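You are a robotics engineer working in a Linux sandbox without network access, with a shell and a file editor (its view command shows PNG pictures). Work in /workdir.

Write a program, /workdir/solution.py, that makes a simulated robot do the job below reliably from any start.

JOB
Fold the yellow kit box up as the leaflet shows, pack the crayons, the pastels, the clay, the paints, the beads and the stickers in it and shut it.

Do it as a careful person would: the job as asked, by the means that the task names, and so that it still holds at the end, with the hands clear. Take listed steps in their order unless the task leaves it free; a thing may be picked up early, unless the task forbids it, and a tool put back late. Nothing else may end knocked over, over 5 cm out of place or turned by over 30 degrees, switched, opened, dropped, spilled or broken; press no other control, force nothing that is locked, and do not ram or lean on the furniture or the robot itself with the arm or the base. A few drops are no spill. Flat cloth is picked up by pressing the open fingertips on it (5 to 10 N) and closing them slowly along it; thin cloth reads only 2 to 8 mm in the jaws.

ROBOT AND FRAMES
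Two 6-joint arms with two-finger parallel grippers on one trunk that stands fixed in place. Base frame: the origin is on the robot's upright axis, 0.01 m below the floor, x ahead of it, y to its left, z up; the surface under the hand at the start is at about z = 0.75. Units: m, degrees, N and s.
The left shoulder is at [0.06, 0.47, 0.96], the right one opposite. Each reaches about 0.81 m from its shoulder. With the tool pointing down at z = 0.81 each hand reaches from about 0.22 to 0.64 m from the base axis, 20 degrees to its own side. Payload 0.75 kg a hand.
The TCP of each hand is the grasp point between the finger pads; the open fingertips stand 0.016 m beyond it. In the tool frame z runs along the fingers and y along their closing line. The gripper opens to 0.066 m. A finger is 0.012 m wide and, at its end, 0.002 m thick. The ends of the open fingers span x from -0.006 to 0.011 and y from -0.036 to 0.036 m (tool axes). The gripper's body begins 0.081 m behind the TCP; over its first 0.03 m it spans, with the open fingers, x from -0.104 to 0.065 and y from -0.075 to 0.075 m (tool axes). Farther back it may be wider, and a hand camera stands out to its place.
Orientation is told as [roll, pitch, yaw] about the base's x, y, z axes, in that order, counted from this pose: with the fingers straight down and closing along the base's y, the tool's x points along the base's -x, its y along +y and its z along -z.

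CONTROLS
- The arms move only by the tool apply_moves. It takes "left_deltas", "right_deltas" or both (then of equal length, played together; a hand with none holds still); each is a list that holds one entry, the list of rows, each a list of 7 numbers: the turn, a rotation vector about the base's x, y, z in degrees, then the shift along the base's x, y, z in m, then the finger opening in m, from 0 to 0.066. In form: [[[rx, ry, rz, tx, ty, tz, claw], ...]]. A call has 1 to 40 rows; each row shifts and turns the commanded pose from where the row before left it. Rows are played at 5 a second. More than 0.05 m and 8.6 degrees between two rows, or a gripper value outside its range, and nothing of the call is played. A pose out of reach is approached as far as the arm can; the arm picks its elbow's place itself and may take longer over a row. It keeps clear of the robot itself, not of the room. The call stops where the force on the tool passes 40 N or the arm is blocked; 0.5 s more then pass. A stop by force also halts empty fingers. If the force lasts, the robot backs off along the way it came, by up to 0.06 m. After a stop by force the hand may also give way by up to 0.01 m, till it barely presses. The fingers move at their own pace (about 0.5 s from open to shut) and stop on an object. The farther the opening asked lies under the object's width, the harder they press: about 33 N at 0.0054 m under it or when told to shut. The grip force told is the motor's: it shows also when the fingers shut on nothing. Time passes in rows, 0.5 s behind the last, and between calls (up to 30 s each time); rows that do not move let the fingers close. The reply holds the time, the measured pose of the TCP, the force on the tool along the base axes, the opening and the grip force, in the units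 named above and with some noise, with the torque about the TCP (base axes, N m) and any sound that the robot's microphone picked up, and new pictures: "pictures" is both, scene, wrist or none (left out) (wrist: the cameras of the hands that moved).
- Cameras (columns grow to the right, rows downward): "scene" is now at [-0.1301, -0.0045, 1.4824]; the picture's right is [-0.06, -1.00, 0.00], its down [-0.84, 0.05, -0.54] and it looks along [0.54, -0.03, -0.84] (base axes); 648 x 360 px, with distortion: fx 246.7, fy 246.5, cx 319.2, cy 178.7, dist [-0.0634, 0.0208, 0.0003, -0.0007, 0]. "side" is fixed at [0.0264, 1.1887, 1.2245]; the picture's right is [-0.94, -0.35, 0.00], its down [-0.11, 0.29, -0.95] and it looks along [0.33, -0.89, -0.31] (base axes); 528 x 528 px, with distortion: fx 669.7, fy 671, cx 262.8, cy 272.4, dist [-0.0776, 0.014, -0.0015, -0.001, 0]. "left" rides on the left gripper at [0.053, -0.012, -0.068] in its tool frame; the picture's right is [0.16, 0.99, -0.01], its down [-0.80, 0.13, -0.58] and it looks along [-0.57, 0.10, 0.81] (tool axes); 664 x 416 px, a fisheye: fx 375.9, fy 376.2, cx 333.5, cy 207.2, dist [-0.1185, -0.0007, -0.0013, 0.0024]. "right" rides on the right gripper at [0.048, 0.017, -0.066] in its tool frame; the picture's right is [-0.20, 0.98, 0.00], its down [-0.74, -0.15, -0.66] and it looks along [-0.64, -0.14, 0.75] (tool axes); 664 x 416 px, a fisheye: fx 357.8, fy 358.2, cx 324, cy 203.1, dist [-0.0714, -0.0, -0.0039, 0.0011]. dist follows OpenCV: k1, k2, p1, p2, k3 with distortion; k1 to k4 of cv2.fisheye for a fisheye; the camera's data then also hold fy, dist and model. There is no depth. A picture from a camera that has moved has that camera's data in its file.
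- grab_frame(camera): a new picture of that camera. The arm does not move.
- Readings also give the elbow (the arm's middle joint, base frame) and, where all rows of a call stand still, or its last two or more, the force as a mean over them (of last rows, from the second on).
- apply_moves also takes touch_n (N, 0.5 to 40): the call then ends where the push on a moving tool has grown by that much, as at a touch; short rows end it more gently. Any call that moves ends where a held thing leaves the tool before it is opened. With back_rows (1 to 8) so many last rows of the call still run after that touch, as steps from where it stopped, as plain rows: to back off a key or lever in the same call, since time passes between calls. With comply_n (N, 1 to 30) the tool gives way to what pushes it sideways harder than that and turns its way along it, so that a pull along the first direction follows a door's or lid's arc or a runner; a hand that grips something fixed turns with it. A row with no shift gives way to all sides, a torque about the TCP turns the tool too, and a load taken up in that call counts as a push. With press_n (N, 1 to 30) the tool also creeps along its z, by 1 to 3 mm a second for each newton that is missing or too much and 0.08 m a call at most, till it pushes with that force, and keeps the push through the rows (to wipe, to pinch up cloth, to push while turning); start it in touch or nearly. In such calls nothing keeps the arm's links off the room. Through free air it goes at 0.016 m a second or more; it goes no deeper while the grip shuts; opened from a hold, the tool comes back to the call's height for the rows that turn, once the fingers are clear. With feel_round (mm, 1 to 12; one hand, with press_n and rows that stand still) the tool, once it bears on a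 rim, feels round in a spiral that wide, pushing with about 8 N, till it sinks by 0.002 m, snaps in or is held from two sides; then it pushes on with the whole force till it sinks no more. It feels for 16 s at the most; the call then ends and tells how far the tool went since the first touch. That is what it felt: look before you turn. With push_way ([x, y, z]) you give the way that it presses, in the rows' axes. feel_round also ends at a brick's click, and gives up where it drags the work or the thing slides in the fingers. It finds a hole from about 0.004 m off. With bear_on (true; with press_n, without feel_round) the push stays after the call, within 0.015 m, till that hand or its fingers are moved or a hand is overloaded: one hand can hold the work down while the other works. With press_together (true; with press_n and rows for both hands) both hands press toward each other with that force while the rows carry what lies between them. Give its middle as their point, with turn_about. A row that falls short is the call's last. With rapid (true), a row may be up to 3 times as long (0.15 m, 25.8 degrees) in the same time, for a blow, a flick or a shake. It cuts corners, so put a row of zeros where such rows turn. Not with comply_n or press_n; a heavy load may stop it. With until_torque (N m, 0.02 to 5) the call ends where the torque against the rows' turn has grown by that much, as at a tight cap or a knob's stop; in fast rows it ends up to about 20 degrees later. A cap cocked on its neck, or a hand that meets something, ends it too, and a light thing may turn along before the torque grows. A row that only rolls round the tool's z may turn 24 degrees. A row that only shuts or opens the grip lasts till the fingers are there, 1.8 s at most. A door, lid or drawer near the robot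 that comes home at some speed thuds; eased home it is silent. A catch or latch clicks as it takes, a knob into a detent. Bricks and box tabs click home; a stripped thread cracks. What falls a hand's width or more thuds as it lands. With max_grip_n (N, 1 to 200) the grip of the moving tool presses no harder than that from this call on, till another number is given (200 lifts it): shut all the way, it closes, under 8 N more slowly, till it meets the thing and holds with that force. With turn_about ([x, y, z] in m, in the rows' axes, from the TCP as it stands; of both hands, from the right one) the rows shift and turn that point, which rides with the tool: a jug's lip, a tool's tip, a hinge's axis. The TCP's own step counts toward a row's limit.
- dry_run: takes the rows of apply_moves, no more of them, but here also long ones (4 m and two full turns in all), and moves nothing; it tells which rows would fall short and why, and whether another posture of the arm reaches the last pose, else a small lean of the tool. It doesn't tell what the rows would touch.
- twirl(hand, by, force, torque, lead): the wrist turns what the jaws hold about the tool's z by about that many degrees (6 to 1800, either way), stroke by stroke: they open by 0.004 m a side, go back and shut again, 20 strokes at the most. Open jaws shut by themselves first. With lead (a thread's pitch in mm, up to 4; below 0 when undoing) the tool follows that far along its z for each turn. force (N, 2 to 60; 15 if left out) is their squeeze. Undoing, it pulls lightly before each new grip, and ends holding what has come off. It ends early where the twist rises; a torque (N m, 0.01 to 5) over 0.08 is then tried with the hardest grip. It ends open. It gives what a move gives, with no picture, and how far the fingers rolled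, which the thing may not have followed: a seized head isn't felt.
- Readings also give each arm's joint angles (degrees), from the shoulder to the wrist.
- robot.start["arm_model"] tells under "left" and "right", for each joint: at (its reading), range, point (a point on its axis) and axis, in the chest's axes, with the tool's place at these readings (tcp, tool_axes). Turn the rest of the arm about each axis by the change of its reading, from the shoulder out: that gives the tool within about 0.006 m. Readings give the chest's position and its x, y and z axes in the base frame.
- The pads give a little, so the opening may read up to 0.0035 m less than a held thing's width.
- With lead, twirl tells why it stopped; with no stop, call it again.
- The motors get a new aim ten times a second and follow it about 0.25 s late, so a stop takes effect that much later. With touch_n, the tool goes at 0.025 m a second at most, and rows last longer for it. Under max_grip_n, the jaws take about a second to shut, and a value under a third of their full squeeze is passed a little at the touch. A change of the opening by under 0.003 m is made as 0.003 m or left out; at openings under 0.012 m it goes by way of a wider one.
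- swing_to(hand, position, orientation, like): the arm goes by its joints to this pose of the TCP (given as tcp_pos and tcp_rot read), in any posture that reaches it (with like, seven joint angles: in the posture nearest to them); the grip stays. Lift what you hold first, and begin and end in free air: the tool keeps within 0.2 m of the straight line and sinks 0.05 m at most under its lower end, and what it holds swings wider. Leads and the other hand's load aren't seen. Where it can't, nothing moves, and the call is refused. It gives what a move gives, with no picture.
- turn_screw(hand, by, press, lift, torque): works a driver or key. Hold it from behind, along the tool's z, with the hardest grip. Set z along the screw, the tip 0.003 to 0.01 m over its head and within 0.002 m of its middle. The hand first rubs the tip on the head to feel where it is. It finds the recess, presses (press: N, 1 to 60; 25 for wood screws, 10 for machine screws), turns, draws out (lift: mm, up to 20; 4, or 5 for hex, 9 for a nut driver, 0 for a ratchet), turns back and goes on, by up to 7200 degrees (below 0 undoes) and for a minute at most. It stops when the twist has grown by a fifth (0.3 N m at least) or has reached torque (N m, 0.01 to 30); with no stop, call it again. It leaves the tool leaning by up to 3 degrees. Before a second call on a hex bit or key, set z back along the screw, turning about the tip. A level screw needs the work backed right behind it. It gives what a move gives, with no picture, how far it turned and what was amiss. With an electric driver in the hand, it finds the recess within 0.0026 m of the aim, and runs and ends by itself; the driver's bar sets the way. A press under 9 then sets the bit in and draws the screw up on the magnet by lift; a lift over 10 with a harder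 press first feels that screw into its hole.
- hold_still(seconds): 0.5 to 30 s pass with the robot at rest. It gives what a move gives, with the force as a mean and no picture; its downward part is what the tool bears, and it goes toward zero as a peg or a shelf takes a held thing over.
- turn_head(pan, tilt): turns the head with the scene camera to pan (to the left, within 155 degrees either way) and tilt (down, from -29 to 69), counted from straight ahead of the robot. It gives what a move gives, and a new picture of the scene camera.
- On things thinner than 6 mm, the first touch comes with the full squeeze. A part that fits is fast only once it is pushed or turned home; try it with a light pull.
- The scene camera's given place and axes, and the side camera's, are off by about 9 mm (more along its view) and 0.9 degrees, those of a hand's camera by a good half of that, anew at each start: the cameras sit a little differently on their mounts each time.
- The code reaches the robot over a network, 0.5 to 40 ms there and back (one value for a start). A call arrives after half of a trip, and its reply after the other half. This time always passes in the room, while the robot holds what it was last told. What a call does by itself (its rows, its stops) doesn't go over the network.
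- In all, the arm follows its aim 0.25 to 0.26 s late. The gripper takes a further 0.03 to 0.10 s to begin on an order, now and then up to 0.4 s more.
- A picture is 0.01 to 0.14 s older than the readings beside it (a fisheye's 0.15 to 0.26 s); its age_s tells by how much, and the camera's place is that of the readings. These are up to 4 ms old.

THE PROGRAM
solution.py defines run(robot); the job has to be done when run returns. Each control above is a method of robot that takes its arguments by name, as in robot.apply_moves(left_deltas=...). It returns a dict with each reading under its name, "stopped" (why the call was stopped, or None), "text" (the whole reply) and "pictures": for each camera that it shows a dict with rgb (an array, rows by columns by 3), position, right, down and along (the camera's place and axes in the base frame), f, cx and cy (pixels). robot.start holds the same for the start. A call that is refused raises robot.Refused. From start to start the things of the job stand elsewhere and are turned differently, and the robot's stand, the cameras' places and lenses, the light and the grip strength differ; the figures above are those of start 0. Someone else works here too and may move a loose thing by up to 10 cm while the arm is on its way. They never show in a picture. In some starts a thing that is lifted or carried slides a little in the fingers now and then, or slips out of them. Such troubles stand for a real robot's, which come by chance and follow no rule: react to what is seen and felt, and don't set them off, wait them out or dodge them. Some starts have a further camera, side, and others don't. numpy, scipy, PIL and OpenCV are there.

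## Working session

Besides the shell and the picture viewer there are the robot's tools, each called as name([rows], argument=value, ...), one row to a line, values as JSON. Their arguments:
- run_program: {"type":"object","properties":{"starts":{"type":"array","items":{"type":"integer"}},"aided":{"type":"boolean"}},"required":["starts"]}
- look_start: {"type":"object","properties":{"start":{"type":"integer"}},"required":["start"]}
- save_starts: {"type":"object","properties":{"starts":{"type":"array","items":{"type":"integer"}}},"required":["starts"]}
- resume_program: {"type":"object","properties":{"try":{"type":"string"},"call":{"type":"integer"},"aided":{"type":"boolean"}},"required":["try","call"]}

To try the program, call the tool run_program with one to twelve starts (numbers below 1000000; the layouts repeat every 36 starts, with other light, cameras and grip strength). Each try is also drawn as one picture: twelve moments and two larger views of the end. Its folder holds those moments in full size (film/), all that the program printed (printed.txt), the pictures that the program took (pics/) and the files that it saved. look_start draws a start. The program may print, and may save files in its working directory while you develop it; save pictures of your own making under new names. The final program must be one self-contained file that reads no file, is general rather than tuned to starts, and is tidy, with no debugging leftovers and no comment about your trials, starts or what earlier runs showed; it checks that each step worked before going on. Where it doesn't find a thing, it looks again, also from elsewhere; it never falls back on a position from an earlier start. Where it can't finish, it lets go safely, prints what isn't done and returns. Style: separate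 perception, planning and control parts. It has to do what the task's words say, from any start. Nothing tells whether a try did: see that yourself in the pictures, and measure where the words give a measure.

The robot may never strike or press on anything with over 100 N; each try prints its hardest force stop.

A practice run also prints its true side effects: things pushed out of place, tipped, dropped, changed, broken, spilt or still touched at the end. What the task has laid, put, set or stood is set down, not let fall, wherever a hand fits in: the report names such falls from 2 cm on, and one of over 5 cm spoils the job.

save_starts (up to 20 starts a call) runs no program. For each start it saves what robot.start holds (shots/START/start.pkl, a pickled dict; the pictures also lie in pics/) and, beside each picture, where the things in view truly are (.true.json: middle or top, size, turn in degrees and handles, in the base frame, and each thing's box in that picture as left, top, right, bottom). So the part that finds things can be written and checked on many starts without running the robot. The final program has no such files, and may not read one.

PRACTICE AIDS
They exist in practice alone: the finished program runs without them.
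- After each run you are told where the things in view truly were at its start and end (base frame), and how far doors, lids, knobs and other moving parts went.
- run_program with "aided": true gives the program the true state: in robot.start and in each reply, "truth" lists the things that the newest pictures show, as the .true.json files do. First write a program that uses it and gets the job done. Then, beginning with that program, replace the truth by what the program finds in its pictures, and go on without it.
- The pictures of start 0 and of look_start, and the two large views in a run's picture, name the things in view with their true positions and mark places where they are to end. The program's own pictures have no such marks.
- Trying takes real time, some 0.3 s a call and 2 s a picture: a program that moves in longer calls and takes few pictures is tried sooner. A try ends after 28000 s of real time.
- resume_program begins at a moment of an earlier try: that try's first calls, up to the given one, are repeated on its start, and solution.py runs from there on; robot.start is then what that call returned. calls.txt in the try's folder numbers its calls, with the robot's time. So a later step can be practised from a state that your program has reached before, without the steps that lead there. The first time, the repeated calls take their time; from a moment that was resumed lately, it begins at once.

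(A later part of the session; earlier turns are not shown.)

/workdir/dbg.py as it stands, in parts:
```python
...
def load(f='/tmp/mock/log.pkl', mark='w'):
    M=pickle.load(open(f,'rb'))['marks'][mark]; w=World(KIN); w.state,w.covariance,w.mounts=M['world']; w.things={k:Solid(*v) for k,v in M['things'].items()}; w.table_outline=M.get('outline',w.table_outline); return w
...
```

```bash
cd /workdir && cat calls.py; python3 calls.py 078_start161 178 190 right; python3 calls.py 078_start161 198 209 right; python3 calls.py 078_start149 145 168 right; cat src/55_strokes.py
```

```text
# calls.py run first last [hand]: tips in the box frame per call
from lib import *
np.set_printoptions(precision=1)
L=pickle.load(open(sorted(glob.glob(f'runs/{sys.argv[1]}*/log.pkl'))[0],'rb'))['log']; w=World(KIN)
for e in L:
    if int(sys.argv[2])<=e['n']<=int(sys.argv[3]) and 'time_s' in e and 'state' in e:
        w.state=e['state']; B=inverse(w.box)
        for h in sys.argv[4:] or HANDS:
            T=B@w.tip(h,KIN[h].read_joints(e)); G=B@w.tip(h,e['servo'][h]['target'][0]); wd=e[h+'_width']
            print(e['n'],h[0],'t',e['time_s'],'f+',(T[:3,3]+T[:3,1]*wd/2)/MM,'f-',(T[:3,3]-T[:3,1]*wd/2)/MM,'miss',(T[:3,3]-G[:3,3])/MM,'w %.1f g %.0f'%(wd/MM,e[h+'_gripper_force']),*e['extra'])
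178 r t 418.1 f+ [-33.   47.2  10.9] f- [29.3 69.3 10.7] miss [-1.9 -1.7 -2.5] w 66.1 g 0
179 r t 419.0 f+ [-33.   47.2  10.9] f- [29.3 69.3 10.7] miss [-1.9 -1.7 -2.5] w 66.1 g 0
180 r t 420.0 f+ [-31.8  48.8   6.4] f- [30.5 71.1  6.2] miss [-0.7 -0.  -2. ] w 66.1 g 0
181 r t 420.9 f+ [-31.9  48.8   6.2] f- [30.4 71.   6.2] miss [-0.7 -0.1 -0.1] w 66.1 g 0
182 r t 421.8 f+ [-31.9  48.8   6.3] f- [30.3 71.   6.2] miss [-0.8 -0.1  0. ] w 66.1 g 0
183 r t 423.7 f+ [-32.   48.8   6.2] f- [30.2 71.1  6.1] miss [-0.9 -0.  -0.1] w 66.1 g 0
184 r t 426.6 f+ [-32.   48.8   6.3] f- [30.2 71.   6.2] miss [-0.9 -0.1  0. ] w 66.1 g 0
185 r t 430.0 f+ [-32.1  48.7   6.3] f- [30.1 71.   6.1] miss [-1.  -0.2 -0.1] w 66.1 g 0
186 r t 432.5 f+ [-32.1  48.7   6.3] f- [30.1 71.   6.1] miss [-1.  -0.2 -0.1] w 66.1 g 0
187 r t 434.6 f+ [-32.3  48.7   6.2] f- [29.9 70.9  6.2] miss [-1.2 -0.2 -0. ] w 66.1 g 0
188 r t 438.2 f+ [-31.9  48.2   6.2] f- [30.3 70.4  6.1] miss [-0.8 -0.7 -0.1] w 66.1 g 0 stopped in row 16 (right hand): the force on the tool passed its limit at 40 N (the readings are from after the stop); the commanded pose is now the measured one
189 r t 440.9 f+ [-31.9  48.    6.4] f- [30.4 70.2  6.3] miss [ 0.  -0.2  0.2] w 66.1 g 0
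190 r t 443.4 f+ [-30.9  49.6  71.5] f- [31.3 71.9 71.8] miss [ 1.   1.6 -4.7] w 66.1 g 0
198 r t 473.6 f+ [-28.7  51.4   7.8] f- [33.2 73.9  8.5] miss [ 2.3  2.6 -5.1] w 65.9 g 0
199 r t 474.5 f+ [-28.7  51.4   7.8] f- [33.2 73.9  8.5] miss [ 2.3  2.6 -5.1] w 65.9 g 0
200 r t 475.5 f+ [-28.7  51.4   7.8] f- [33.2 73.9  8.5] miss [ 2.3  2.6 -5.1] w 65.9 g 0
201 r t 476.4 f+ [-30.   50.3   6.2] f- [31.5 72.8  6.1] miss [ 0.7  1.6 -2.2] w 65.5 g 0
202 r t 477.3 f+ [-30.1  50.3   6. ] f- [31.5 72.8  5.9] miss [ 0.7  1.6 -0.2] w 65.5 g 0
203 r t 478.3 f+ [-30.3  50.3   6. ] f- [31.3 72.7  5.9] miss [ 0.5  1.5 -0. ] w 65.5 g 0
204 r t 479.4 f+ [-30.3  50.3   5.9] f- [31.3 72.8  5.8] miss [ 0.5  1.5 -0.1] w 65.5 g 0
205 r t 482.4 f+ [-30.3  50.2   6. ] f- [31.2 72.7  5.9] miss [0.4 1.4 0. ] w 65.5 g 0
206 r t 485.7 f+ [-30.5  50.    6. ] f- [31.1 72.4  5.9] miss [0.3 1.2 0. ] w 65.5 g 0 heard: click, click
207 r t 488.2 f+ [-30.5  49.9   5.9] f- [31.  72.3  5.8] miss [ 0.2  1.1 -0.1] w 65.5 g 0
208 r t 489.1 f+ [-31.4  50.    6.3] f- [30.4 72.3  6.1] miss [-0.5  1.1  0.3] w 65.7 g 0 stopped in row 2 (right hand): the force on the tool passed its limit at 43 N (the readings are from after the stop); the commanded pose is now the measured one
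209 r t 491.6 f+ [-31.7  49.7  76.4] f- [30.3 72.  75.9] miss [-0.2 -0.3 -0. ] w 65.9 g 0
145 r t 327.6 f+ [-26.2  61.1  14.3] f- [26.4 21.2 14.2] miss [0.1 1.1 1. ] w 66.0 g 0
146 r t 328.5 f+ [-26.2  61.1  14.3] f- [26.4 21.2 14.2] miss [0.1 1.1 1. ] w 66.0 g 0
147 r t 329.4 f+ [-23.7  62.1   6.3] f- [29.3 22.8  6.3] miss [ 2.8  2.5 -2. ] w 66.0 g 0
148 r t 330.4 f+ [-24.   62.1   6. ] f- [28.7 23.2  6. ] miss [ 2.4  2.7 -0.3] w 65.5 g 0
149 r t 331.6 f+ [-23.7  62.2   5.8] f- [30.  23.9  5.4] miss [ 3.1  3.1 -0.4] w 66.0 g 0
150 r t 332.5 f+ [-23.7  62.1   5.9] f- [29.9 23.6  5.7] miss [ 3.1  2.9 -0.2] w 66.0 g 0
151 r t 333.5 f+ [-23.7  62.1   5.9] f- [29.9 23.6  5.7] miss [ 3.1  2.9 -0.2] w 66.0 g 0
152 r t 334.4 f+ [-23.8  61.9   5.9] f- [29.8 23.5  5.9] miss [ 3.   2.7 -0.1] w 66.0 g 0
153 r t 337.6 f+ [-23.8  62.1   5.7] f- [29.9 23.7  5.6] miss [ 3.   2.9 -0.3] w 66.0 g 0
154 r t 338.7 f+ [-23.9  62.2   5.8] f- [29.7 23.7  5.8] miss [ 2.9  2.9 -0.2] w 66.0 g 0
155 r t 339.6 f+ [-23.9  62.2   5.8] f- [29.7 23.7  5.8] miss [ 2.9  2.9 -0.2] w 66.0 g 0
156 r t 341.4 f+ [-24.   62.    5.9] f- [29.7 23.6  5.7] miss [ 2.9  2.8 -0.2] w 66.0 g 0
157 r t 342.3 f+ [-23.9  61.8   6. ] f- [29.8 23.5  5.8] miss [ 2.9  2.7 -0.1] w 66.0 g 0
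158 r t 343.2 f+ [-23.9  61.8   6. ] f- [29.8 23.5  5.8] miss [ 2.9  2.7 -0.1] w 66.0 g 0
159 r t 344.3 f+ [-24.   61.8   5.9] f- [29.8 23.6  5.7] miss [ 2.9  2.7 -0.2] w 66.0 g 0
160 r t 347.2 f+ [-24.   61.9   5.8] f- [29.8 23.7  5.6] miss [ 2.9  2.8 -0.3] w 66.0 g 0
161 r t 352.4 f+ [-24.   61.9   5.9] f- [29.8 23.7  5.7] miss [ 2.9  2.8 -0.2] w 66.0 g 0
162 r t 356.9 f+ [-24.   61.8   5.9] f- [29.9 23.6  5.7] miss [ 2.9  2.7 -0.2] w 66.0 g 0
163 r t 363.4 f+ [-24.   61.8   5.9] f- [29.9 23.6  5.7] miss [ 2.9  2.7 -0.2] w 66.0 g 1
164 r t 365.2 f+ [-24.   61.7   5.8] f- [29.8 23.5  5.6] miss [ 2.9  2.6 -0.3] w 66.0 g 0
165 r t 367.9 f+ [-24.   61.3   6.3] f- [29.8 23.2  6.1] miss [2.9 2.3 0.2] w 66.0 g 0
166 r t 374.5 f+ [-23.9  61.    6.4] f- [29.9 22.8  6.3] miss [3.  1.9 0.4] w 66.0 g 0
167 r t 376.0 f+ [-24.1  60.2   6.2] f- [29.8 22.4  5.8] miss [2.8 1.3 0. ] w 65.8 g 0 stopped in row 5 (right hand): the force on the tool passed its limit at 40 N (the readings are from after the stop); the commanded pose is now the measured one
168 r t 378.7 f+ [-24.1  60.2   6.2] f- [29.8 22.4  5.8] miss [-0. -0.  0.] w 65.9 g 0
# ======================================================================================
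# Planning: the strokes. Angles that are chosen among are in degrees.
# ======================================================================================
CREASE_TORQUE = (0, 14, 28, 70), (0.1, 1.2, 1.3, 0.75)  # degrees of bend, N m for each metre of crease
HOLD_FORCE = -17 * Z
EAR_FORCE, FLAP_FORCE = 0.7, 3.0
HOVER, LANDING, CARRYING, RAKE = 0.075, 0.003, 0.08, 0.09
AJAR = 0.004
PRY_TILT = 11
LID_UP, LID_OVER = 80, 125  # degrees of turn from which on the lid stands, and is over the box
FLIPS = (1, -1)


def tool_axes(pointing, closing):
    along = unit(pointing)
    across = unit(closing - along * (along @ closing))
    return np.stack([cross(across, along), across, along], 1)


def leaning(world, hand, point, lean, bearing, spin=0):
    """Tool axes in the box's frame, leaning toward the hand's shoulder or `bearing` degrees off that way."""
    home = transform(inverse(world.box), world.kinematics[hand].shoulder) - point
    toward = rotation(Z * bearing * DEG) @ unit(home * [1, 1, 0])
    axes = tool_axes(-Z * np.cos(lean * DEG) - toward * np.sin(lean * DEG), cross(toward, Z))
    return axes @ rotation(Z * spin * DEG)


def tip_lift(axes):
    """How far the middle of a leaning fingertip is above its lowest corner."""
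    return 0.0049 * abs(axes[2, 0])


def waypoint(world, point, axes, width, pace=MEDIUM, force=np.zeros(3), lever=0.0, angles=None, heading=None):
    """A waypoint from a pose and a force in the box's frame; the force acts `lever` along the closing line."""
    box = world.box
    tip, force = box @ pose(point, axes), box[:3, :3] @ force
    return Waypoint(tip, width, pace, np.r_[force, cross(lever * tip[:3, 1], force)], angles, heading)


def viewing(world, hand, target, distance, lean, bearing, spin):
    """The hand's camera looks past the fingers at a point."""
    axes = leaning(world, hand, target, lean, bearing, spin)
    eye = pose(axes=axes) @ inverse(TIP) @ world.mounts[hand]
    return {"approach": [waypoint(world, target - transform(eye, distance * unit((0, -0.15, 1))), axes, OPEN, FAST)]}


def surveying(world, hand, x, y, lean, bearing, spin):
    """The hand's camera looks down on the box, past the shut fingers."""
    axes = leaning(world, hand, (x, y, 0), lean, bearing, spin)
    eye = pose(axes=axes) @ inverse(TIP) @ world.mounts[hand]
    return eye[2, 2] < -0.95 and {"approach": [waypoint(world, (x, y, 0.3) - eye[:3, 3], axes, AJAR, FAST)]}


def holding(world, hand, x, y, lean, bearing, spin):
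    """Both fingertips press the flat card onto the table."""
    axes = leaning(world, hand, (x, y, 0), lean, bearing, spin)
    pressing = waypoint(world, (x, y, CARD + tip_lift(axes)), axes, OPEN, SLOW, HOLD_FORCE)
    return {"approach": [raised(pressing, HOVER), raised(pressing, 0.008)],
            "land": [pressing._replace(load=0.4 * pressing.load)],
            "hold": [pressing],
            "leave": [raised(pressing, 0), raised(pressing, HOVER)]}


class Crease:
    """Places the open hand across a level crease. Points are (outward, up) from the crease."""

    def __init__(self, world, name, along, lean, flip):
        panel = PANELS[name]
        self.world, self.axis, self.outward, self.flip = world, panel.axis, cross(Z, panel.axis), flip
        self.origin = panel.pivot + along * np.abs(panel.axis)
        self.upright = tool_axes(-Z * np.cos(lean * DEG) - np.abs(panel.axis) * np.sin(lean * DEG), flip * self.outward)

    def vector(self, pair):
        return pair[0] * self.outward + pair[1] * Z

    def edge(self, name):
        """How far outward a flat panel ends."""
        outline = PANELS[name].outline - self.origin
        corners = np.c_[outline @ self.axis, outline @ self.outward]
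        return max(a[1] + (b[1] - a[1]) * a[0] / (a[0] - b[0])
                   for a, b in zip(corners, np.roll(corners, -1, 0)) if a[0] * b[0] <= 0 and a[0] != b[0])

    def place(self, finger, point, tilt, width=OPEN, bearer=0, **more):
        """The tip of the outer (+1) or inner (-1) finger at a point, the hand tilted outward."""
        axes = rotation(-self.axis * tilt * DEG) @ self.upright
        middle = self.origin + self.vector(point) - finger * self.flip * axes[:, 1] * width / 2
        return waypoint(self.world, middle + tip_lift(axes) * Z, axes, width, lever=bearer * self.flip * width / 2, **more)

    def push(self, edge, direction, tilt, force=0.0, squeeze=0.0, gap=0.0, overlap=0.011, **more):
        """The outer finger behind a panel that ends at `edge` and runs at the angle `direction`.

        `force` acts across the panel and `squeeze` along it.
        """
        face, normal = max(direction, (84.5 - tilt) * DEG), polar(direction + np.pi / 2)
        point = edge - CARD / 2 * normal - overlap * polar(face) - gap * polar(face + np.pi / 2)
        point[1] = max(point[1], -MM)
        return self.place(1, point, tilt, bearer=1, force=self.vector(force * normal - squeeze * polar(direction)), **more)

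    def prying(self, length, jog, lift):
        """The outer finger slides along the table to a cut edge and jogs it up, to get farther under it each time."""
        def at(gap, height, down, push, **more):
            return self.place(1, (length + gap, height - MM), PRY_TILT, bearer=1, pace=SLOW, force=self.vector((-push, -down)), **more)

        heading = self.world.box[:3, :3] @ self.vector((-0.4, 1))
        return {"approach": [raised(at(0.007, 0, 0, 0), height) for height in (HOVER, 0.008)],
                "land": [at(0.007, 0, 5, 0)],
                "hop": [at(0.007, 0.001, 0, 0), at(0.0035, 0.001, 0, 0)],
                "wedge": [at(0.0035, 0, 0, 0), at(0.0035, 0, 4, 0), at(0.002, 0, 4, 3)]
                + [at(0, 0, down, 6, heading=heading) for down in np.linspace(4, 1, 9)],
                "jog": [at(0, jog, -0.5, 6, heading=heading)],
                "back": [at(0, jog, 0, 1.5), at(0.007, jog, 0, 0), at(0.007, jog, 0, 0), at(0.007, 0.001, 0, 0)],
                "retreat": [at(0.009, lift, 0, 0), at(0.009, lift, 0, 0), at(0.009, 0.002, 0, 0)]}


def crease_length(name):
    return np.ptp(PANELS[name].outline @ PANELS[name].axis)


def steps(start, end, size):
    return np.linspace(start, end, max(2, int(np.ceil(abs(end - start) / size)) + 1))


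def flap_folding(world, hand, name, bend, press, along, lean, flip, last_tilt):
    """Pries a flap off the table if it is flat, and folds it over to the angle `bend`.

    While the flap is low, the finger slants so much that the edge cannot slide off it.
    """
    crease = Crease(world, name, along, lean, flip)
    length, start = crease.edge(name), max(world.angles[name], 0)

    def at(angle, loaded=False, press=0.0, gap=0.0):
        turned = (angle - start) / DEG
        force = loaded * np.interp(turned, *CREASE_TORQUE) * crease_length(name) / length
        squeeze = loaded * np.interp(angle / DEG, (22, 68), (7, 0))
        tilt = np.interp(angle / DEG, (0, 8, 20, 40, 120), (PRY_TILT + 4, 22, 22, PRY_TILT, last_tilt))
        overlap = min(length * np.sin(start) + np.interp(turned, (30, 70), (0.0015, 0.011)), 0.011)
        return crease.push(length * polar(angle), angle, tilt, force + press, squeeze, gap, overlap,
                           pace=SLOW if turned < 40 else MEDIUM, angles={name: angle})

    lift, rest = [at(start + angle * DEG, True) for angle in (0, 7, 14, 21, 28, 35)], 0.55 * bend
    if start < 15 * DEG:
        stroke = {**crease.prying(length, 3.5 * MM, 0.024), "loosen": lift, "lift": lift}
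    else:
        stroke = {"approach": [raised(at(start, gap=0.008), 0.05), at(start, gap=0.008)], "lift": lift}
    stroke["fold"] = [at(angle, True) for angle in steps(start + 44 * DEG, bend, 11 * DEG)] + [at(bend, True, press)]
    stroke["unload"] = [at(angle) for angle in steps(bend, rest, 20 * DEG)] + [at(rest, gap=0.006)]
    stroke["leave"] = [raised(stroke["unload"][-1], 0.04)]
    return stroke


def shifted(start, shift):
    return start._replace(tip=pose(shift) @ start.tip)


def raised(start, height):
    return shifted(start, height * Z)._replace(pace=FAST, load=NO_LOAD)


def ear_folding(world, hand, name, bend, lean, bearing, flip):
    """One finger sweeps an ear inward to the angle `bend`.

    It pushes low, so as not to tip the side wall, and far from the crease, so that the angle comes out right.
    """
    panel, width = PANELS[name], 0.04
    aim = np.sign(panel.pivot) * (0.108, EAR_CREASE + 0.046, 0)
    pointing = leaning(world, hand, panel.pivot, lean, bearing)[:, 2]
    sound = []

    def at(angle, push=0.0, gap=0.0):
        frame, facing = (panel_frames({**world.angles, name: each})[name] for each in (angle, np.clip(angle, 0, 80 * DEG)))
        axes = tool_axes(pointing, -flip * facing[:3, 2])
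        finger = aim + (FINGER_EDGES * [1, flip, 1]) @ axes.T @ frame[:3, :3]
        _, along, depths = finger[within(panel.outline, finger)].T
        sound.append(np.cos(angle) * (depths.max() - depths[:4].max()) < 3 * MM
                     and np.all(depths[np.abs(along) < EAR_CREASE + 0.02] < depths.max() - 2 * MM))
        point = transform(frame, aim - (depths.max() + gap) * Z) - flip * axes[:, 1] * width / 2
        return waypoint(world, point, axes, width, force=push * frame[:3, 2], angles={name: angle})

    start, rest = world.angles[name], 0.55 * bend
    stroke = {"approach": [raised(at(start, gap=0.022), 0.06), at(start, gap=0.02)],
< truncated lines 240-266 >
...has to be the first of the two up there to give, or the tabs will not reach their slots.
    """
    crease = Crease(world, "front wall", along, lean, flip)
    first_wall, first_curl = world.angles["front wall"] / DEG, (world.angles["wall top"] + world.angles["inner wall"]) / DEG

    def lifting(wall, curl, force=0.0, gap=0.0):
        angles, edge, direction = front_chain(wall * DEG, curl * DEG)
        squeeze = np.interp(wall + curl, (18, 50), (4.5, 0)) if force else 0
        return crease.push(edge, direction, PRY_TILT, force, squeeze, gap,
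                           np.interp(wall + curl + 3 * (first_wall + first_curl), (30, 90), (0.003, 0.02)),
                           pace=SLOW if force else MEDIUM, width=np.interp(wall + curl, (45, 70), (OPEN, 0.034)), angles=angles)

    def nipping(wall, direction, share=1.0):
        angles, edge, _ = front_chain(wall * DEG, (direction - wall) * DEG)
        point = 0.032 * polar(wall * DEG) + CARD / 2 * polar((wall + 90) * DEG)
        force = 9 * polar((wall - 90) * DEG) + 3.5 * polar((direction + 90) * DEG)
        return crease.place(-1, point, 82 - direction, (edge - point) @ polar((direction - 87.6) * DEG) + CARD / 2,
                            pace=SLOW if share else MEDIUM, force=crease.vector(share * force), angles=angles)

    def pulling(wall, direction, force=0.0, width=0.0):
        return crease.place(0, WALL * polar(wall * DEG) + 0.015 * polar(direction * DEG), 90 - direction, width, pace=SLOW if force else MEDIUM,
                            force=crease.vector(force * polar(direction * DEG)), angles=front_chain(wall * DEG, (direction - wall) * DEG)[0])

    if first_wall + first_curl < 10:
        stroke = crease.prying(crease.edge("inner wall"), 0.01, 0.036)
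    else:
        near = lifting(first_wall, first_curl, gap=0.015) if first_curl < 42 else pulling(first_wall, first_wall + first_curl, width=0.036)
        stroke = {"approach": [raised(near, 0.055), near]}
    if first_curl < 42:
        states = ((0, 0, 0.2), (3, 3, 0.5), (7, 7, 1.1), (12, 11, 2), (18, 13, 2.3), (30, 12, 2), (42, 10, 2), (54, 8, 1.7), (65, 8, 1.5))
        top = max(65 - first_curl, first_wall)
        stroke["lift"] = [lifting(min(first_wall + wall, top), first_curl + curl, force) for wall, curl, force in states]
        stroke["nip"] = [nipping(top - 3, top + first_curl + 5, 0),
                         *(nipping(*state) for state in np.linspace((top - 12, top + first_curl + 12), (6, 105), 5))]
    gripped = (4, 100) if "nip" in stroke else (first_wall, first_wall + first_curl)
    stroke["grip"] = [pulling(*gripped)]
    stroke["fold"] = [pulling(*state, 4) for state in np.linspace(gripped, (58, 113), 6)[1:]]
    stroke["unload"] = [pulling(48, 103), pulling(36, 92)] + [pulling(36, 92, width=0.036)] * 3
    stroke["leave"] = [raised(stroke["unload"][-1], 0.055)]
    return stroke


def front_locking(world, hand, lean, flip):
    """The outer finger stands the front wall up and the inner one rolls the inner wall down over the ears.

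    Its tabs scrape on the floor, so the hand rocks while it squeezes; that lifts them over to their slots.
    """
    crease = Crease(world, "front wall", 0, lean, flip)

    def standing(wall, force=0.0, gap=0.0):
        normal = polar(wall + np.pi / 2)
        point = np.interp(wall / DEG, (35, 70), (0.042, 0.037)) * polar(wall) - CARD / 2 * normal + (gap, 0)
        return crease.place(1, point, np.interp(wall / DEG, (50, 90), (50, 67)),
                            force=crease.vector(force * normal), angles=front_chain(wall, 58 * DEG)[0])

    def rolling(curl):
        angles, edge, direction = front_chain(np.pi / 2, curl * DEG)
        point = edge - np.interp(curl, (66, 96), (0.013, 0.008)) * polar(direction) - CARD / 2 * polar(direction + np.pi / 2)
        across, up = CARD / 2 - point[0], point[1] - np.interp(curl, (36, 80, 128), (0.037, 0.032, 0.016))
        return crease.place(-1, point, np.arctan2(up, across) / DEG, np.hypot(across, up), pace=SLOW, angles=angles,
                            force=crease.vector((np.interp(curl, (90, 130), (-2, 0)), np.interp(curl, (40, 80, 100, 128, 145), (0, -2, -8, -6, -3)))))

    def astride(outward, up, width, down=0, tilt=0, pace=MEDIUM):
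        return crease.place(0, (outward, up), tilt, width, pace=pace, force=-down * Z, angles=front_chain(np.pi / 2, np.pi)[0])

    start, middle = world.angles["front wall"], -0.0035
    return {"approach": [raised(standing(start, gap=0.018), 0.03), standing(start, gap=0.018)],
            "stand": [standing(wall, 2) for wall in steps(start, np.pi / 2, 12 * DEG)],
            "roll": [rolling(curl) for curl in (36, 36, 52, 66)],
            "bend": [rolling(curl) for curl in (80, 96, 104, 112, 128)],
            "close": [rolling(145), astride(-0.0125, 0.007, 0.028, 4, pace=SLOW)],
            "squeeze": [astride(-0.008, 0.007, 0)],
            "rock": [astride(-0.005, 0.008, 0, tilt=15, pace=SLOW)] * 5 + [astride(middle, 0.008, 0)],
            "regrip": [astride(middle, 0.008, 0.014)] * 3 + [astride(middle, 0.017, width) for width in (0.014, 0.014, 0)],
            "drag": [astride(middle, 0.014, 0, 7), astride(middle, 0.012, 0, 14)],
            "home": [astride(middle, 0.009, 0, 18)],
            "reopen": [astride(middle, 0.01, 0), astride(middle, 0.01, 0.024), astride(middle, 0.014, 0.024)],
            "leave": [astride(middle, 0.018, 0.04), raised(astride(middle, 0.018, 0.04), 0.06)]}


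def handling(world, hand, pack, lean, flip):
    """The fingers take a pack across its width, or set it down and let go of it.

    They hold it as low as they can, so that it has room to slide.
    """
    _, width, height = pack.size
    axes, bottom = pack.pose[:3, :3] @ rotation(Y * lean * DEG) @ tool_axes(-Z, flip * Y), pack.pose[:3, 3] - height / 2 * Z
    wide = min(width + (0.012 if bottom[2] > world.table + CARD / 2 else 0.018), OPEN)
    touching = Waypoint(pose(bottom + tip_lift(axes) * Z, axes), wide, SLOW, np.r_[-3 * Z, 0, 0, 0])
    around = Waypoint(pose(MM * Z) @ touching.tip, wide)
    gripping, released = around._replace(width=0), around._replace(width=min(width + 0.007, OPEN))
    return {"approach": [raised(around, CARRYING), raised(around, height + 0.01)],
            "reach": [shifted(around, 0.006 * Z)], "touch": [touching], "grip": [around, gripping],
            "lift": [shifted(gripping, 0.02 * Z), raised(gripping, CARRYING)],
            "lower": [shifted(gripping, 0.03 * Z)], "sink": [shifted(gripping, 0.009 * Z)],
            "set": [gripping._replace(pace=SLOW, load=touching.load)],
            "release": [gripping, released], "leave": [shifted(released, 0.025 * Z), raised(released, CARRYING)]}


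def raking(world, hand, pack, heading, lean, flip):
    """The fingertips press on a pack and slide it over the table."""
    turn = rotation(Z * heading * DEG)

    def at(share, pull=0.0):
        axes = turn @ rotation(Y * lean * (1 - share / 2) * DEG) @ tool_axes(-Z, flip * Y)
        point = pack.pose[:3, 3] + turn @ (share * RAKE, 0, pack.size[2] / 2 + tip_lift(axes))
        return Waypoint(pose(point, axes), 0.014, SLOW, np.r_[turn @ (pull, 0, -6), 0, 0, 0])

    return {"approach": [raised(at(0), 0.06), raised(at(0), 0.012)], "set": [at(0)],
            "rake": [at(0.1, 3), at(0.9, 3), at(1)], "leave": [raised(at(1), 0), raised(at(1), 0.06)]}


def staying(world, hand, q):
    return {"approach": [Waypoint(world.tip(hand, q), OPEN)]}


def wall_holding(world, hand, along, lean, flip):
    """Grips the locked front wall from aside and bears down on it; gets away from under the raised lid."""
    crease, lid_up = Crease(world, "front wall", along, lean, flip), {"back wall": np.pi / 2, "lid": 22 * DEG, "lid flap": 80 * DEG}
    around, above, away = (crease.place(0, point, tilt, 0.036, angles=lid_up)
                           for point, tilt in (((-0.0035, 0.03), 0), ((-0.0035, 0.064), 16), ((0.08, 0.08), 16)))
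    gripping = around._replace(width=0)
    return {"approach": [raised(above, 0.02), around], "grip": [gripping],
            "hold": [gripping._replace(load=np.r_[-10 * Z, 0, 0, 0])],
            "leave": [gripping, around, above, away]}


def lid_lifting(world, hand, name, along, pitch, flip):
    """Takes a wing and swings lid and back wall up together, far enough for a finger to get behind them."""
    wing, start = world.angles[name], world.angles["back wall"]
    flat = Crease(world, name, along, pitch, flip).place(0, 0.024 * polar(wing), 90 - wing / DEG, 0.036)

    def at(angle, width, force=0.0):
        frame = world.box @ panel_frames({**world.angles, "back wall": angle})["lid"]
        return Waypoint(frame @ inverse(world.box) @ flat.tip, width, MEDIUM, np.r_[force * frame[:3, 2], 0, 0, 0], {"back wall": angle})

    bend = 55 * DEG
    rest = 0.56 * bend
    return {"approach": [raised(at(start, 0.036), 0.05), at(start, 0.036)], "grip": [at(start, 0)],
            "fold": [at(angle, 0, 1.3) for angle in steps(start, bend, 10 * DEG)[1:]],
            "unload": [at(angle, 0) for angle in steps(bend, rest, 10 * DEG)],
            "leave": [at(rest, 0.036)] * 3 + [raised(at(rest, 0.036), 0.06)]}


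def lid_turn(world):
    """Degrees by which the lid has come round; 180 when it is shut."""
    return (world.angles["back wall"] + world.angles["lid"]) / DEG


def lid_chain(wall, turn):
    """With the back wall and the lid at these angles to the table: the creases' angles and the lid's far edge."""
    return {"back wall": wall * DEG, "lid": (turn - wall) * DEG}, WALL * polar(wall * DEG) + LID * polar(turn * DEG)


def lid_swinging(world, hand, along, lean, flip, tilt):
    """One finger gets behind the raised lid and swings it up with the back wall. Then the other one
    comes down on the flap, so that the push goes straight down and the box needs no holding."""
    crease = Crease(world, "back wall", along, lean, flip)
    first_wall, flap = max(world.angles["back wall"] / DEG, 12), world.angles["lid flap"]
    start = first_wall + world.angles["lid"] / DEG

    def at(turn, force=0.0, gap=0.0, short=0.0, width=OPEN):
        angles, ridge = lid_chain(min(first_wall + max((turn - start) / 2, turn - start - 10), 89), turn)
        return crease.push(ridge, turn * DEG, np.interp(turn, (60, 116, 134, 155), (50, tilt, tilt - 18, 42)),
                           force, np.interp(turn, (98, 116, 125, 155), (0, 2.5, 2, 0.5)), gap,
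                           np.interp(turn, (30, 70, 100, 134, 155), (0.023, 0.033, 0.02, 0.02, 0.085)) - short, width=width, angles=angles)

    outside, astride = at(start, gap=0.02, short=0.043), 0.02 * np.sin(flap) / np.sin(flap + (tilt - 64) * DEG)
    return {"approach": [raised(outside, 0.02), outside, at(start, gap=0.02)],
            "fold": [at(turn, 1.3) for turn in steps(start, 116, 9)],
            "straddle": [at(116, 1.3, width=astride)],
            "lower": [at(turn, 1.3, width=width) for turn, width in ((125, astride), (134, astride), (145, 0.02), (155, 0.012))],
            "leave": [raised(at(155, width=0.012), 0.03)]}


def flap_tucking(world, hand, lean, flip):
    """The outer finger lowers the lid while the inner one holds the flap back till it is behind the front wall.

    The flap then springs against that wall, which keeps the box shut.
    """
    crease = Crease(world, "back wall", 0, lean, flip)

    def at(turn, flap, reach, push=0.0, press=0.6, width=None, tilt=None, pace=SLOW):
        angles, ridge = lid_chain(89, turn)
        on_lid = ridge - 0.022 * polar(turn * DEG) + CARD / 2 * polar((turn - 90) * DEG)
        span = on_lid - ridge - reach * polar((turn + flap) * DEG)
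        return crease.place(1, on_lid, tilt or min(-np.arctan2(*span[::-1]) / DEG, -6), width or np.linalg.norm(span), pace=pace,
                            force=crease.vector((push, -press)), angles={**angles, "lid flap": flap * DEG})

    start = min(lid_turn(world), 163) if lid_turn(world) > LID_OVER else 158
    first, aloft = at(start - 3, 60, 0.034), dict(width=0.05, tilt=14)
    return {"approach": [raised(first, 0.04), raised(first, 0.012)],
            "meet": [at(turn, 66, 0.032) for turn in steps(start, max(start, 155), 8)],
            "hold": [at(max(start, 158), 110, 0.028, FLAP_FORCE), at(166, 108, 0.028, FLAP_FORCE), at(171, 100, 0.02, FLAP_FORCE)],
            "unload": [at(171, 98, 0.02, FLAP_FORCE / 2)] + [at(171, 98, 0.02)] * 2,
            "open": [at(171, 95, 0, width=0.05, tilt=-20, pace=MEDIUM), at(173, 95, 0, pace=MEDIUM, **aloft)],
            "press": [at(180, 90, 0, press=2, **aloft)],
            "leave": [at(180, 90, 0, press=0, **aloft), raised(at(180, 90, 0, **aloft), 0.07)]}


def lid_pressing(world, hand, lean, bearing, spin):
    """The fingertips press the lid down once its flap is tucked in."""
    point = np.array([0, -0.05, WALL + CARD])
    pressing = waypoint(world, point, leaning(world, hand, point, lean, bearing, spin), 0.02, SLOW, -2 * Z)
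    return {"approach": [raised(pressing, 0.08), raised(pressing, 0.055)], "press": [pressing],
            "leave": [raised(pressing, 0), raised(pressing, 0.07)]}


def backing(world, hand, end, lean, spin):
    """Both fingertips stand outside the back (+1) or front (-1) wall and take the push from the box's other end."""
    axes = tool_axes(-Z * np.cos(lean * DEG) - end * Y * np.sin(lean * DEG), spin * X)

    def at(gap, share=0.0):
        return waypoint(world, (0, end * (HALF_DEPTH + 0.005 + gap), 0.03), axes, OPEN, SLOW, -end * share * FLAP_FORCE * Y,
                        angles=lid_chain(89, 152)[0])

    return {"approach": [raised(at(0.025), 0.04), at(0.022)], "meet": [at(0)],
            "fold": [at(0, share) for share in (0, 0.4, 0.8, 1, 1, 1)], "hold": [at(0, 1)] * 3,
            "unload": [at(0, 0.3), at(0), at(0.002)], "leave": [at(0.02), raised(at(0.035), 0.05)]}


def lid_nudging(world, hand, lean, spin):
    """Both fingertips push a lid that has sprung back over the box again.

    They push close to its crease, so that the back wall comes up first and the wings get past the ears.
    """
    crease = Crease(world, "back wall", 0, 0, 1)
    first, last = (world.angles["back wall"] / DEG, lid_turn(world)), (89, max(lid_turn(world), 146))
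    axes = tool_axes(-crease.vector(polar((90 - lean) * DEG)), spin * X)

    def at(wall, turn, share=0.0, gap=0.0):
        along, inward = polar(turn * DEG), polar((turn + 90) * DEG)
        point = crease.origin + crease.vector(WALL * polar(wall * DEG) + 0.027 * along - (CARD + gap) * inward)
        return waypoint(world, point, axes, OPEN, SLOW, share * crease.vector(4 * inward + along), angles=lid_chain(wall, turn)[0])

    return {"approach": [raised(at(*first, gap=0.03), 0.03), at(*first, gap=0.02)],
            "fold": [at(*state) for state in np.linspace((*first, 0), (*last, 1), 6)],
            "leave": [at(*last), at(*last, gap=0.01), raised(at(*last, gap=0.03), 0.02)]}
```

```bash
cd /workdir && cat > t16.py <<'E'
from lib import *
np.set_printoptions(precision=1)
for run,a,b in (('078_start161',180,189),('078_start161',201,209),('078_start161',222,236),('078_start161',249,257),('078_start149',147,168)):
    L=pickle.load(open(f'runs/{run}/log.pkl','rb'))['log']
    for e in L:
        if a<=e['n']<=b:
            kw=e['kw']; print(e['n'],e['call'][:5],{k:(len(v[0]) if 'deltas' in k else v) for k,v in kw.items()},'R',np.array(e['right_wrist_force']),np.array(e['right_torque']),'L',np.array(e['left_wrist_force']),*[x[:60] for x in e['extra']])
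    print()
E
python3 t16.py
```

```text
180 apply {'right_deltas': 2} R [ 0.7  0.1 13.4] [-0. -0.  0.] L [ 9.6 -4.1 -6.8]
181 apply {'right_deltas': 2} R [-6.1 -6.8 16.7] [ 0.  -0.1 -0. ] L [ 9.  -3.7 -7.3]
182 apply {'right_deltas': 2} R [ 1.5 -0.3 23.9] [ 0.   0.1 -0. ] L [ 9.7 -4.7 -6.9]
183 apply {'left_deltas': 7, 'max_grip_n': 30} R [ 0.6 -0.7 25.9] [0.  0.1 0. ] L [-0.9  5.   3.1]
184 apply {'left_deltas': 12} R [ 1.  -0.2 24.2] [-0.   0.1  0.1] L [ 0.1  2.7 -3.7]
185 apply {'left_deltas': 14} R [-0.7 -3.3 26.7] [ 0.1  0.1 -0.1] L [-1.5  1.3  6.3]
186 apply {'left_deltas': 10, 'max_grip_n': 30} R [ 0.  -2.  26.4] [0.  0.1 0.1] L [-1.7  1.4  3.6]
187 apply {'left_deltas': 8, 'max_grip_n': 30} R [-0.1 -0.8 25.2] [0.  0.1 0.1] L [ 6.8 -7.1 -7.1]
188 apply {'left_deltas': 17, 'max_grip_n': 30} R [ 1.2 -1.1  4.1] [-0.  -0.2 -0.1] L [ 5.6 -6.6  4. ] stopped in row 16 (right hand): the force on the tool passed
189 apply {'left_deltas': 10, 'max_grip_n': 200} R [1.5 0.4 3.4] [-0.1  0.1  0.1] L [ 1.5 -0.7 -7. ]

201 apply {'right_deltas': 2} R [ 1.2  0.2 13.6] [-0.1  0.1  0.2] L [ 4.4 -1.  -6.7]
202 apply {'right_deltas': 2} R [-2.2 -3.4 17.7] [-0.1  0.1  0.2] L [ 4.  -1.4 -7.6]
203 apply {'right_deltas': 2} R [-4.9 -6.8 26.1] [0.1 0.1 0.1] L [ 2.6 -1.4 -6. ]
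204 apply {'left_deltas': 3, 'max_grip_n': 30} R [-1.4 -5.  27.7] [-0.   0.   0.2] L [-6.8  8.2  4.8]
205 apply {'left_deltas': 12} R [-1.2 -3.  25.9] [0.  0.2 0.1] L [ 0.7  2.1 -3.8]
206 apply {'left_deltas': 14} R [-1.1 -3.3 26.1] [-0.   0.2  0.2] L [-8.5  8.5  2.1] heard: click, click
207 apply {'left_deltas': 10, 'max_grip_n': 30} R [-0.5 -3.4 26.3] [-0.   0.3  0.2] L [-8.2 10.7  6.9]
208 apply {'left_deltas': 8, 'max_grip_n': 30} R [-0.3  0.6  3.3] [ 0.  -0.2 -0.1] L [-1.4  1.6  3.3] stopped in row 2 (right hand): the force on the tool passed 
209 apply {'right_deltas': 10, 'max_grip_n': 200} R [ 6.   5.6 -5.4] [ 0.2 -0.1 -0.1] L [-2.   2.5  2.4]

222 apply {'right_deltas': 2} R [-3.3 -5.5 16.6] [-0.  -0.3  0. ] L [ 1.2 -0.4 -5.2]
223 apply {'right_deltas': 2} R [-2.3 -4.5 26.5] [ 0.1 -0.2 -0.1] L [ 0.4 -0.7 -6.5]
224 apply {'left_deltas': 3, 'max_grip_n': 30} R [-2.5 -5.1 27.2] [ 0.1 -0.2 -0. ] L [-5.4  7.   3.2]
225 apply {'left_deltas': 12} R [-3.2 -4.3 27.6] [ 0.  -0.2  0.1] L [ 1.9  2.5 -5.4]
226 apply {'left_deltas': 14} R [-2.2 -3.9 27.9] [ 0.  -0.1  0.1] L [-5.9  7.1  2.9]
227 apply {'left_deltas': 10, 'max_grip_n': 30} R [-0.8 -4.7 26.8] [0.1 0.1 0.1] L [-6.5  7.4  7.8]
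228 apply {'left_deltas': 8, 'max_grip_n': 30} R [-1.2 -4.5 25.8] [0.1 0.1 0.1] L [ 7.1 -7.5 -0.1]
229 apply {'left_deltas': 17, 'max_grip_n': 30} R [-1.  -2.  25.7] [0.  0.2 0.3] L [-9.4  9.6  0.6]
230 apply {'left_deltas': 12, 'max_grip_n': 10} R [ 0.  -3.6 25.4] [0.  0.2 0.2] L [ 9.1 -9.7 -0.2]
231 apply {'left_deltas': 8, 'max_grip_n': 10} R [-2.8 -2.2 24. ] [0.2 0.1 0.1] L [ 6.3 -7.1 12.5]
232 apply {'left_deltas': 7, 'max_grip_n': 20} R [-0.6 -2.4 24.5] [0.1 0.2 0.2] L [ 1.6 -0.4 19.3]
233 apply {'left_deltas': 4, 'max_grip_n': 200} R [-1.5 -3.  26.7] [0.1 0.1 0.1] L [ 7.6 -9.4 -5.1]
234 apply {'left_deltas': 8, 'max_grip_n': 30} R [ 0.1 -1.5 24.3] [0.1 0.2 0.1] L [-2.1  2.8 12. ]
235 apply {'left_deltas': 8, 'max_grip_n': 30} R [ 1.1 -0.3  3.5] [-0.  -0.1  0. ] L [-7.4  8.5 -0.2] stopped in row 2 (right hand): the force on the tool passed 
236 apply {'right_deltas': 10, 'max_grip_n': 200} R [-0.8  1.3 -6.2] [ 0.1 -0.1 -0.1] L [-5.9  8.2  1.5]

249 apply {'right_deltas': 2} R [-1.4 -2.9 13.4] [ 0.  -0.2  0. ] L [ 3.6 -1.4 -6.5]
250 apply {'right_deltas': 2} R [-2.6 -4.1 17.6] [-0.  -0.3 -0. ] L [ 3.  -1.3 -7.4]
251 apply {'right_deltas': 2} R [-1.6 -2.9 24.1] [ 0.  -0.2 -0.1] L [ 3.4 -1.  -6.7]
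252 apply {'left_deltas': 3, 'max_grip_n': 30} R [-1.4 -2.5 25.4] [ 0.1 -0.3 -0.2] L [-4.7  7.   4.1]
253 apply {'left_deltas': 12} R [-0.5 -3.1 25.1] [ 0.  -0.3 -0.1] L [ 1.3  2.  -5.6]
254 apply {'left_deltas': 14} R [-0.8 -2.7 25.5] [ 0.  -0.2 -0. ] L [-3.9  4.9  3. ]
255 apply {'left_deltas': 10, 'max_grip_n': 30} R [ 0.1 -3.  24.2] [ 0.1 -0.1  0. ] L [-7.8  9.  10.9]
256 apply {'left_deltas': 8, 'max_grip_n': 30} R [-1.4 -3.4  1.9] [0.1 0.  0. ] L [ 1.6 -1.   4.6] stopped in row 2 (right hand): the force on the tool passed 
257 apply {'right_deltas': 10, 'max_grip_n': 200} R [-0.1  0.1 -6.4] [ 0.1 -0.1 -0.1] L [ 3.3 -2.7  3.2]

147 apply {'left_deltas': 2, 'right_deltas': 2} R [-1.1 -1.3 11.7] [-0.1 -0.3 -0. ] L [-1.6  2.6  6.6]
148 apply {'left_deltas': 2, 'right_deltas': 2} R [-10.5 -11.1  17.6] [-0.1 -0.8 -0.3] L [-4.4  5.5 16.8]
149 apply {'right_deltas': 3} R [-1.5 -9.4 24.1] [-0.2 -1.  -0.1] L [-4.2  5.9 19.2]
150 apply {'left_deltas': 2} R [-2.2 -9.5 26.8] [-0.2 -1.1 -0.2] L [ 5.6 -3.8  1.2]
151 apply {'left_deltas': 2} R [-1.2 -8.8 24.5] [-0.2 -0.8 -0.1] L [-2.6  3.1 17.9]
152 apply {'left_deltas': 2} R [-2.6 -9.9 25.4] [-0.2 -1.  -0.2] L [-7.   5.9  6.7]
153 apply {'left_deltas': 12} R [ -4.2 -11.5  25.7] [-0.1 -1.1 -0.4] L [-8.2 14.   0.5]
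154 apply {'left_deltas': 3} R [-1.9 -9.6 28.4] [-0.3 -1.  -0.2] L [-2.3  8.1 -8.2]
155 apply {'left_deltas': 2} R [ -1.9 -10.2  28.4] [-0.3 -1.  -0.2] L [-3.8  8.5 -7.4]
156 apply {'left_deltas': 6} R [-0.3 -7.4 25.7] [-0.2 -1.  -0.2] L [ 0.  -1.5  3.7]
157 apply {'left_deltas': 2} R [ 0.1 -6.6 25.2] [-0.2 -0.9 -0.1] L [ 2.  -1.5  2.1]
158 apply {'left_deltas': 2} R [ 0.5 -4.9 22.7] [-0.2 -0.7  0. ] L [-3.3  2.6 15.7]
159 apply {'left_deltas': 2} R [ 0.6 -7.7 23. ] [-0.2 -0.8 -0.2] L [-7.9  9.3  8.1]
160 apply {'left_deltas': 12} R [-0.5 -7.9 26.2] [-0.2 -1.  -0.3] L [-8.8 14.2 -1.6]
161 apply {'left_deltas': 23} R [ 0.7 -6.5 26.3] [-0.3 -1.  -0. ] L [-7.5  8.3  1.5]
162 apply {'left_deltas': 20} R [ 0.  -6.6 22.8] [-0.2 -0.7 -0.1] L [-11.1  13.9  13.8]
163 hold_ {'seconds': 6} R [ 0.9 -7.  23.4] [-0.1 -0.8 -0.1] L [-10.3  14.2  15.4]
164 apply {'left_deltas': 6} R [-0.1 -7.2 26.2] [-0.3 -0.9 -0.1] L [ 8.  -7.6 -3.5]
165 apply {'left_deltas': 10} R [-0.6 -8.1 28.2] [ 0.  -0.6  0.1] L [-10.6  14.1  -4. ]
166 hold_ {'seconds': 6} R [ 0.1 -7.  25.6] [-0.1 -0.6  0.1] L [-9.7 13.2 -3.5]
167 apply {'left_deltas': 7} R [3.6 3.2 1.4] [-0.1 -0.2 -0. ] L [-6.8  7.3  1.2] stopped in row 5 (right hand): the force on the tool passed 
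168 apply {'left_deltas': 10, 'max_grip_n': 200} R [1.6 0.5 1.2] [-0.1 -0.2 -0. ] L [ 1.2 -1.1 -5.5]
```

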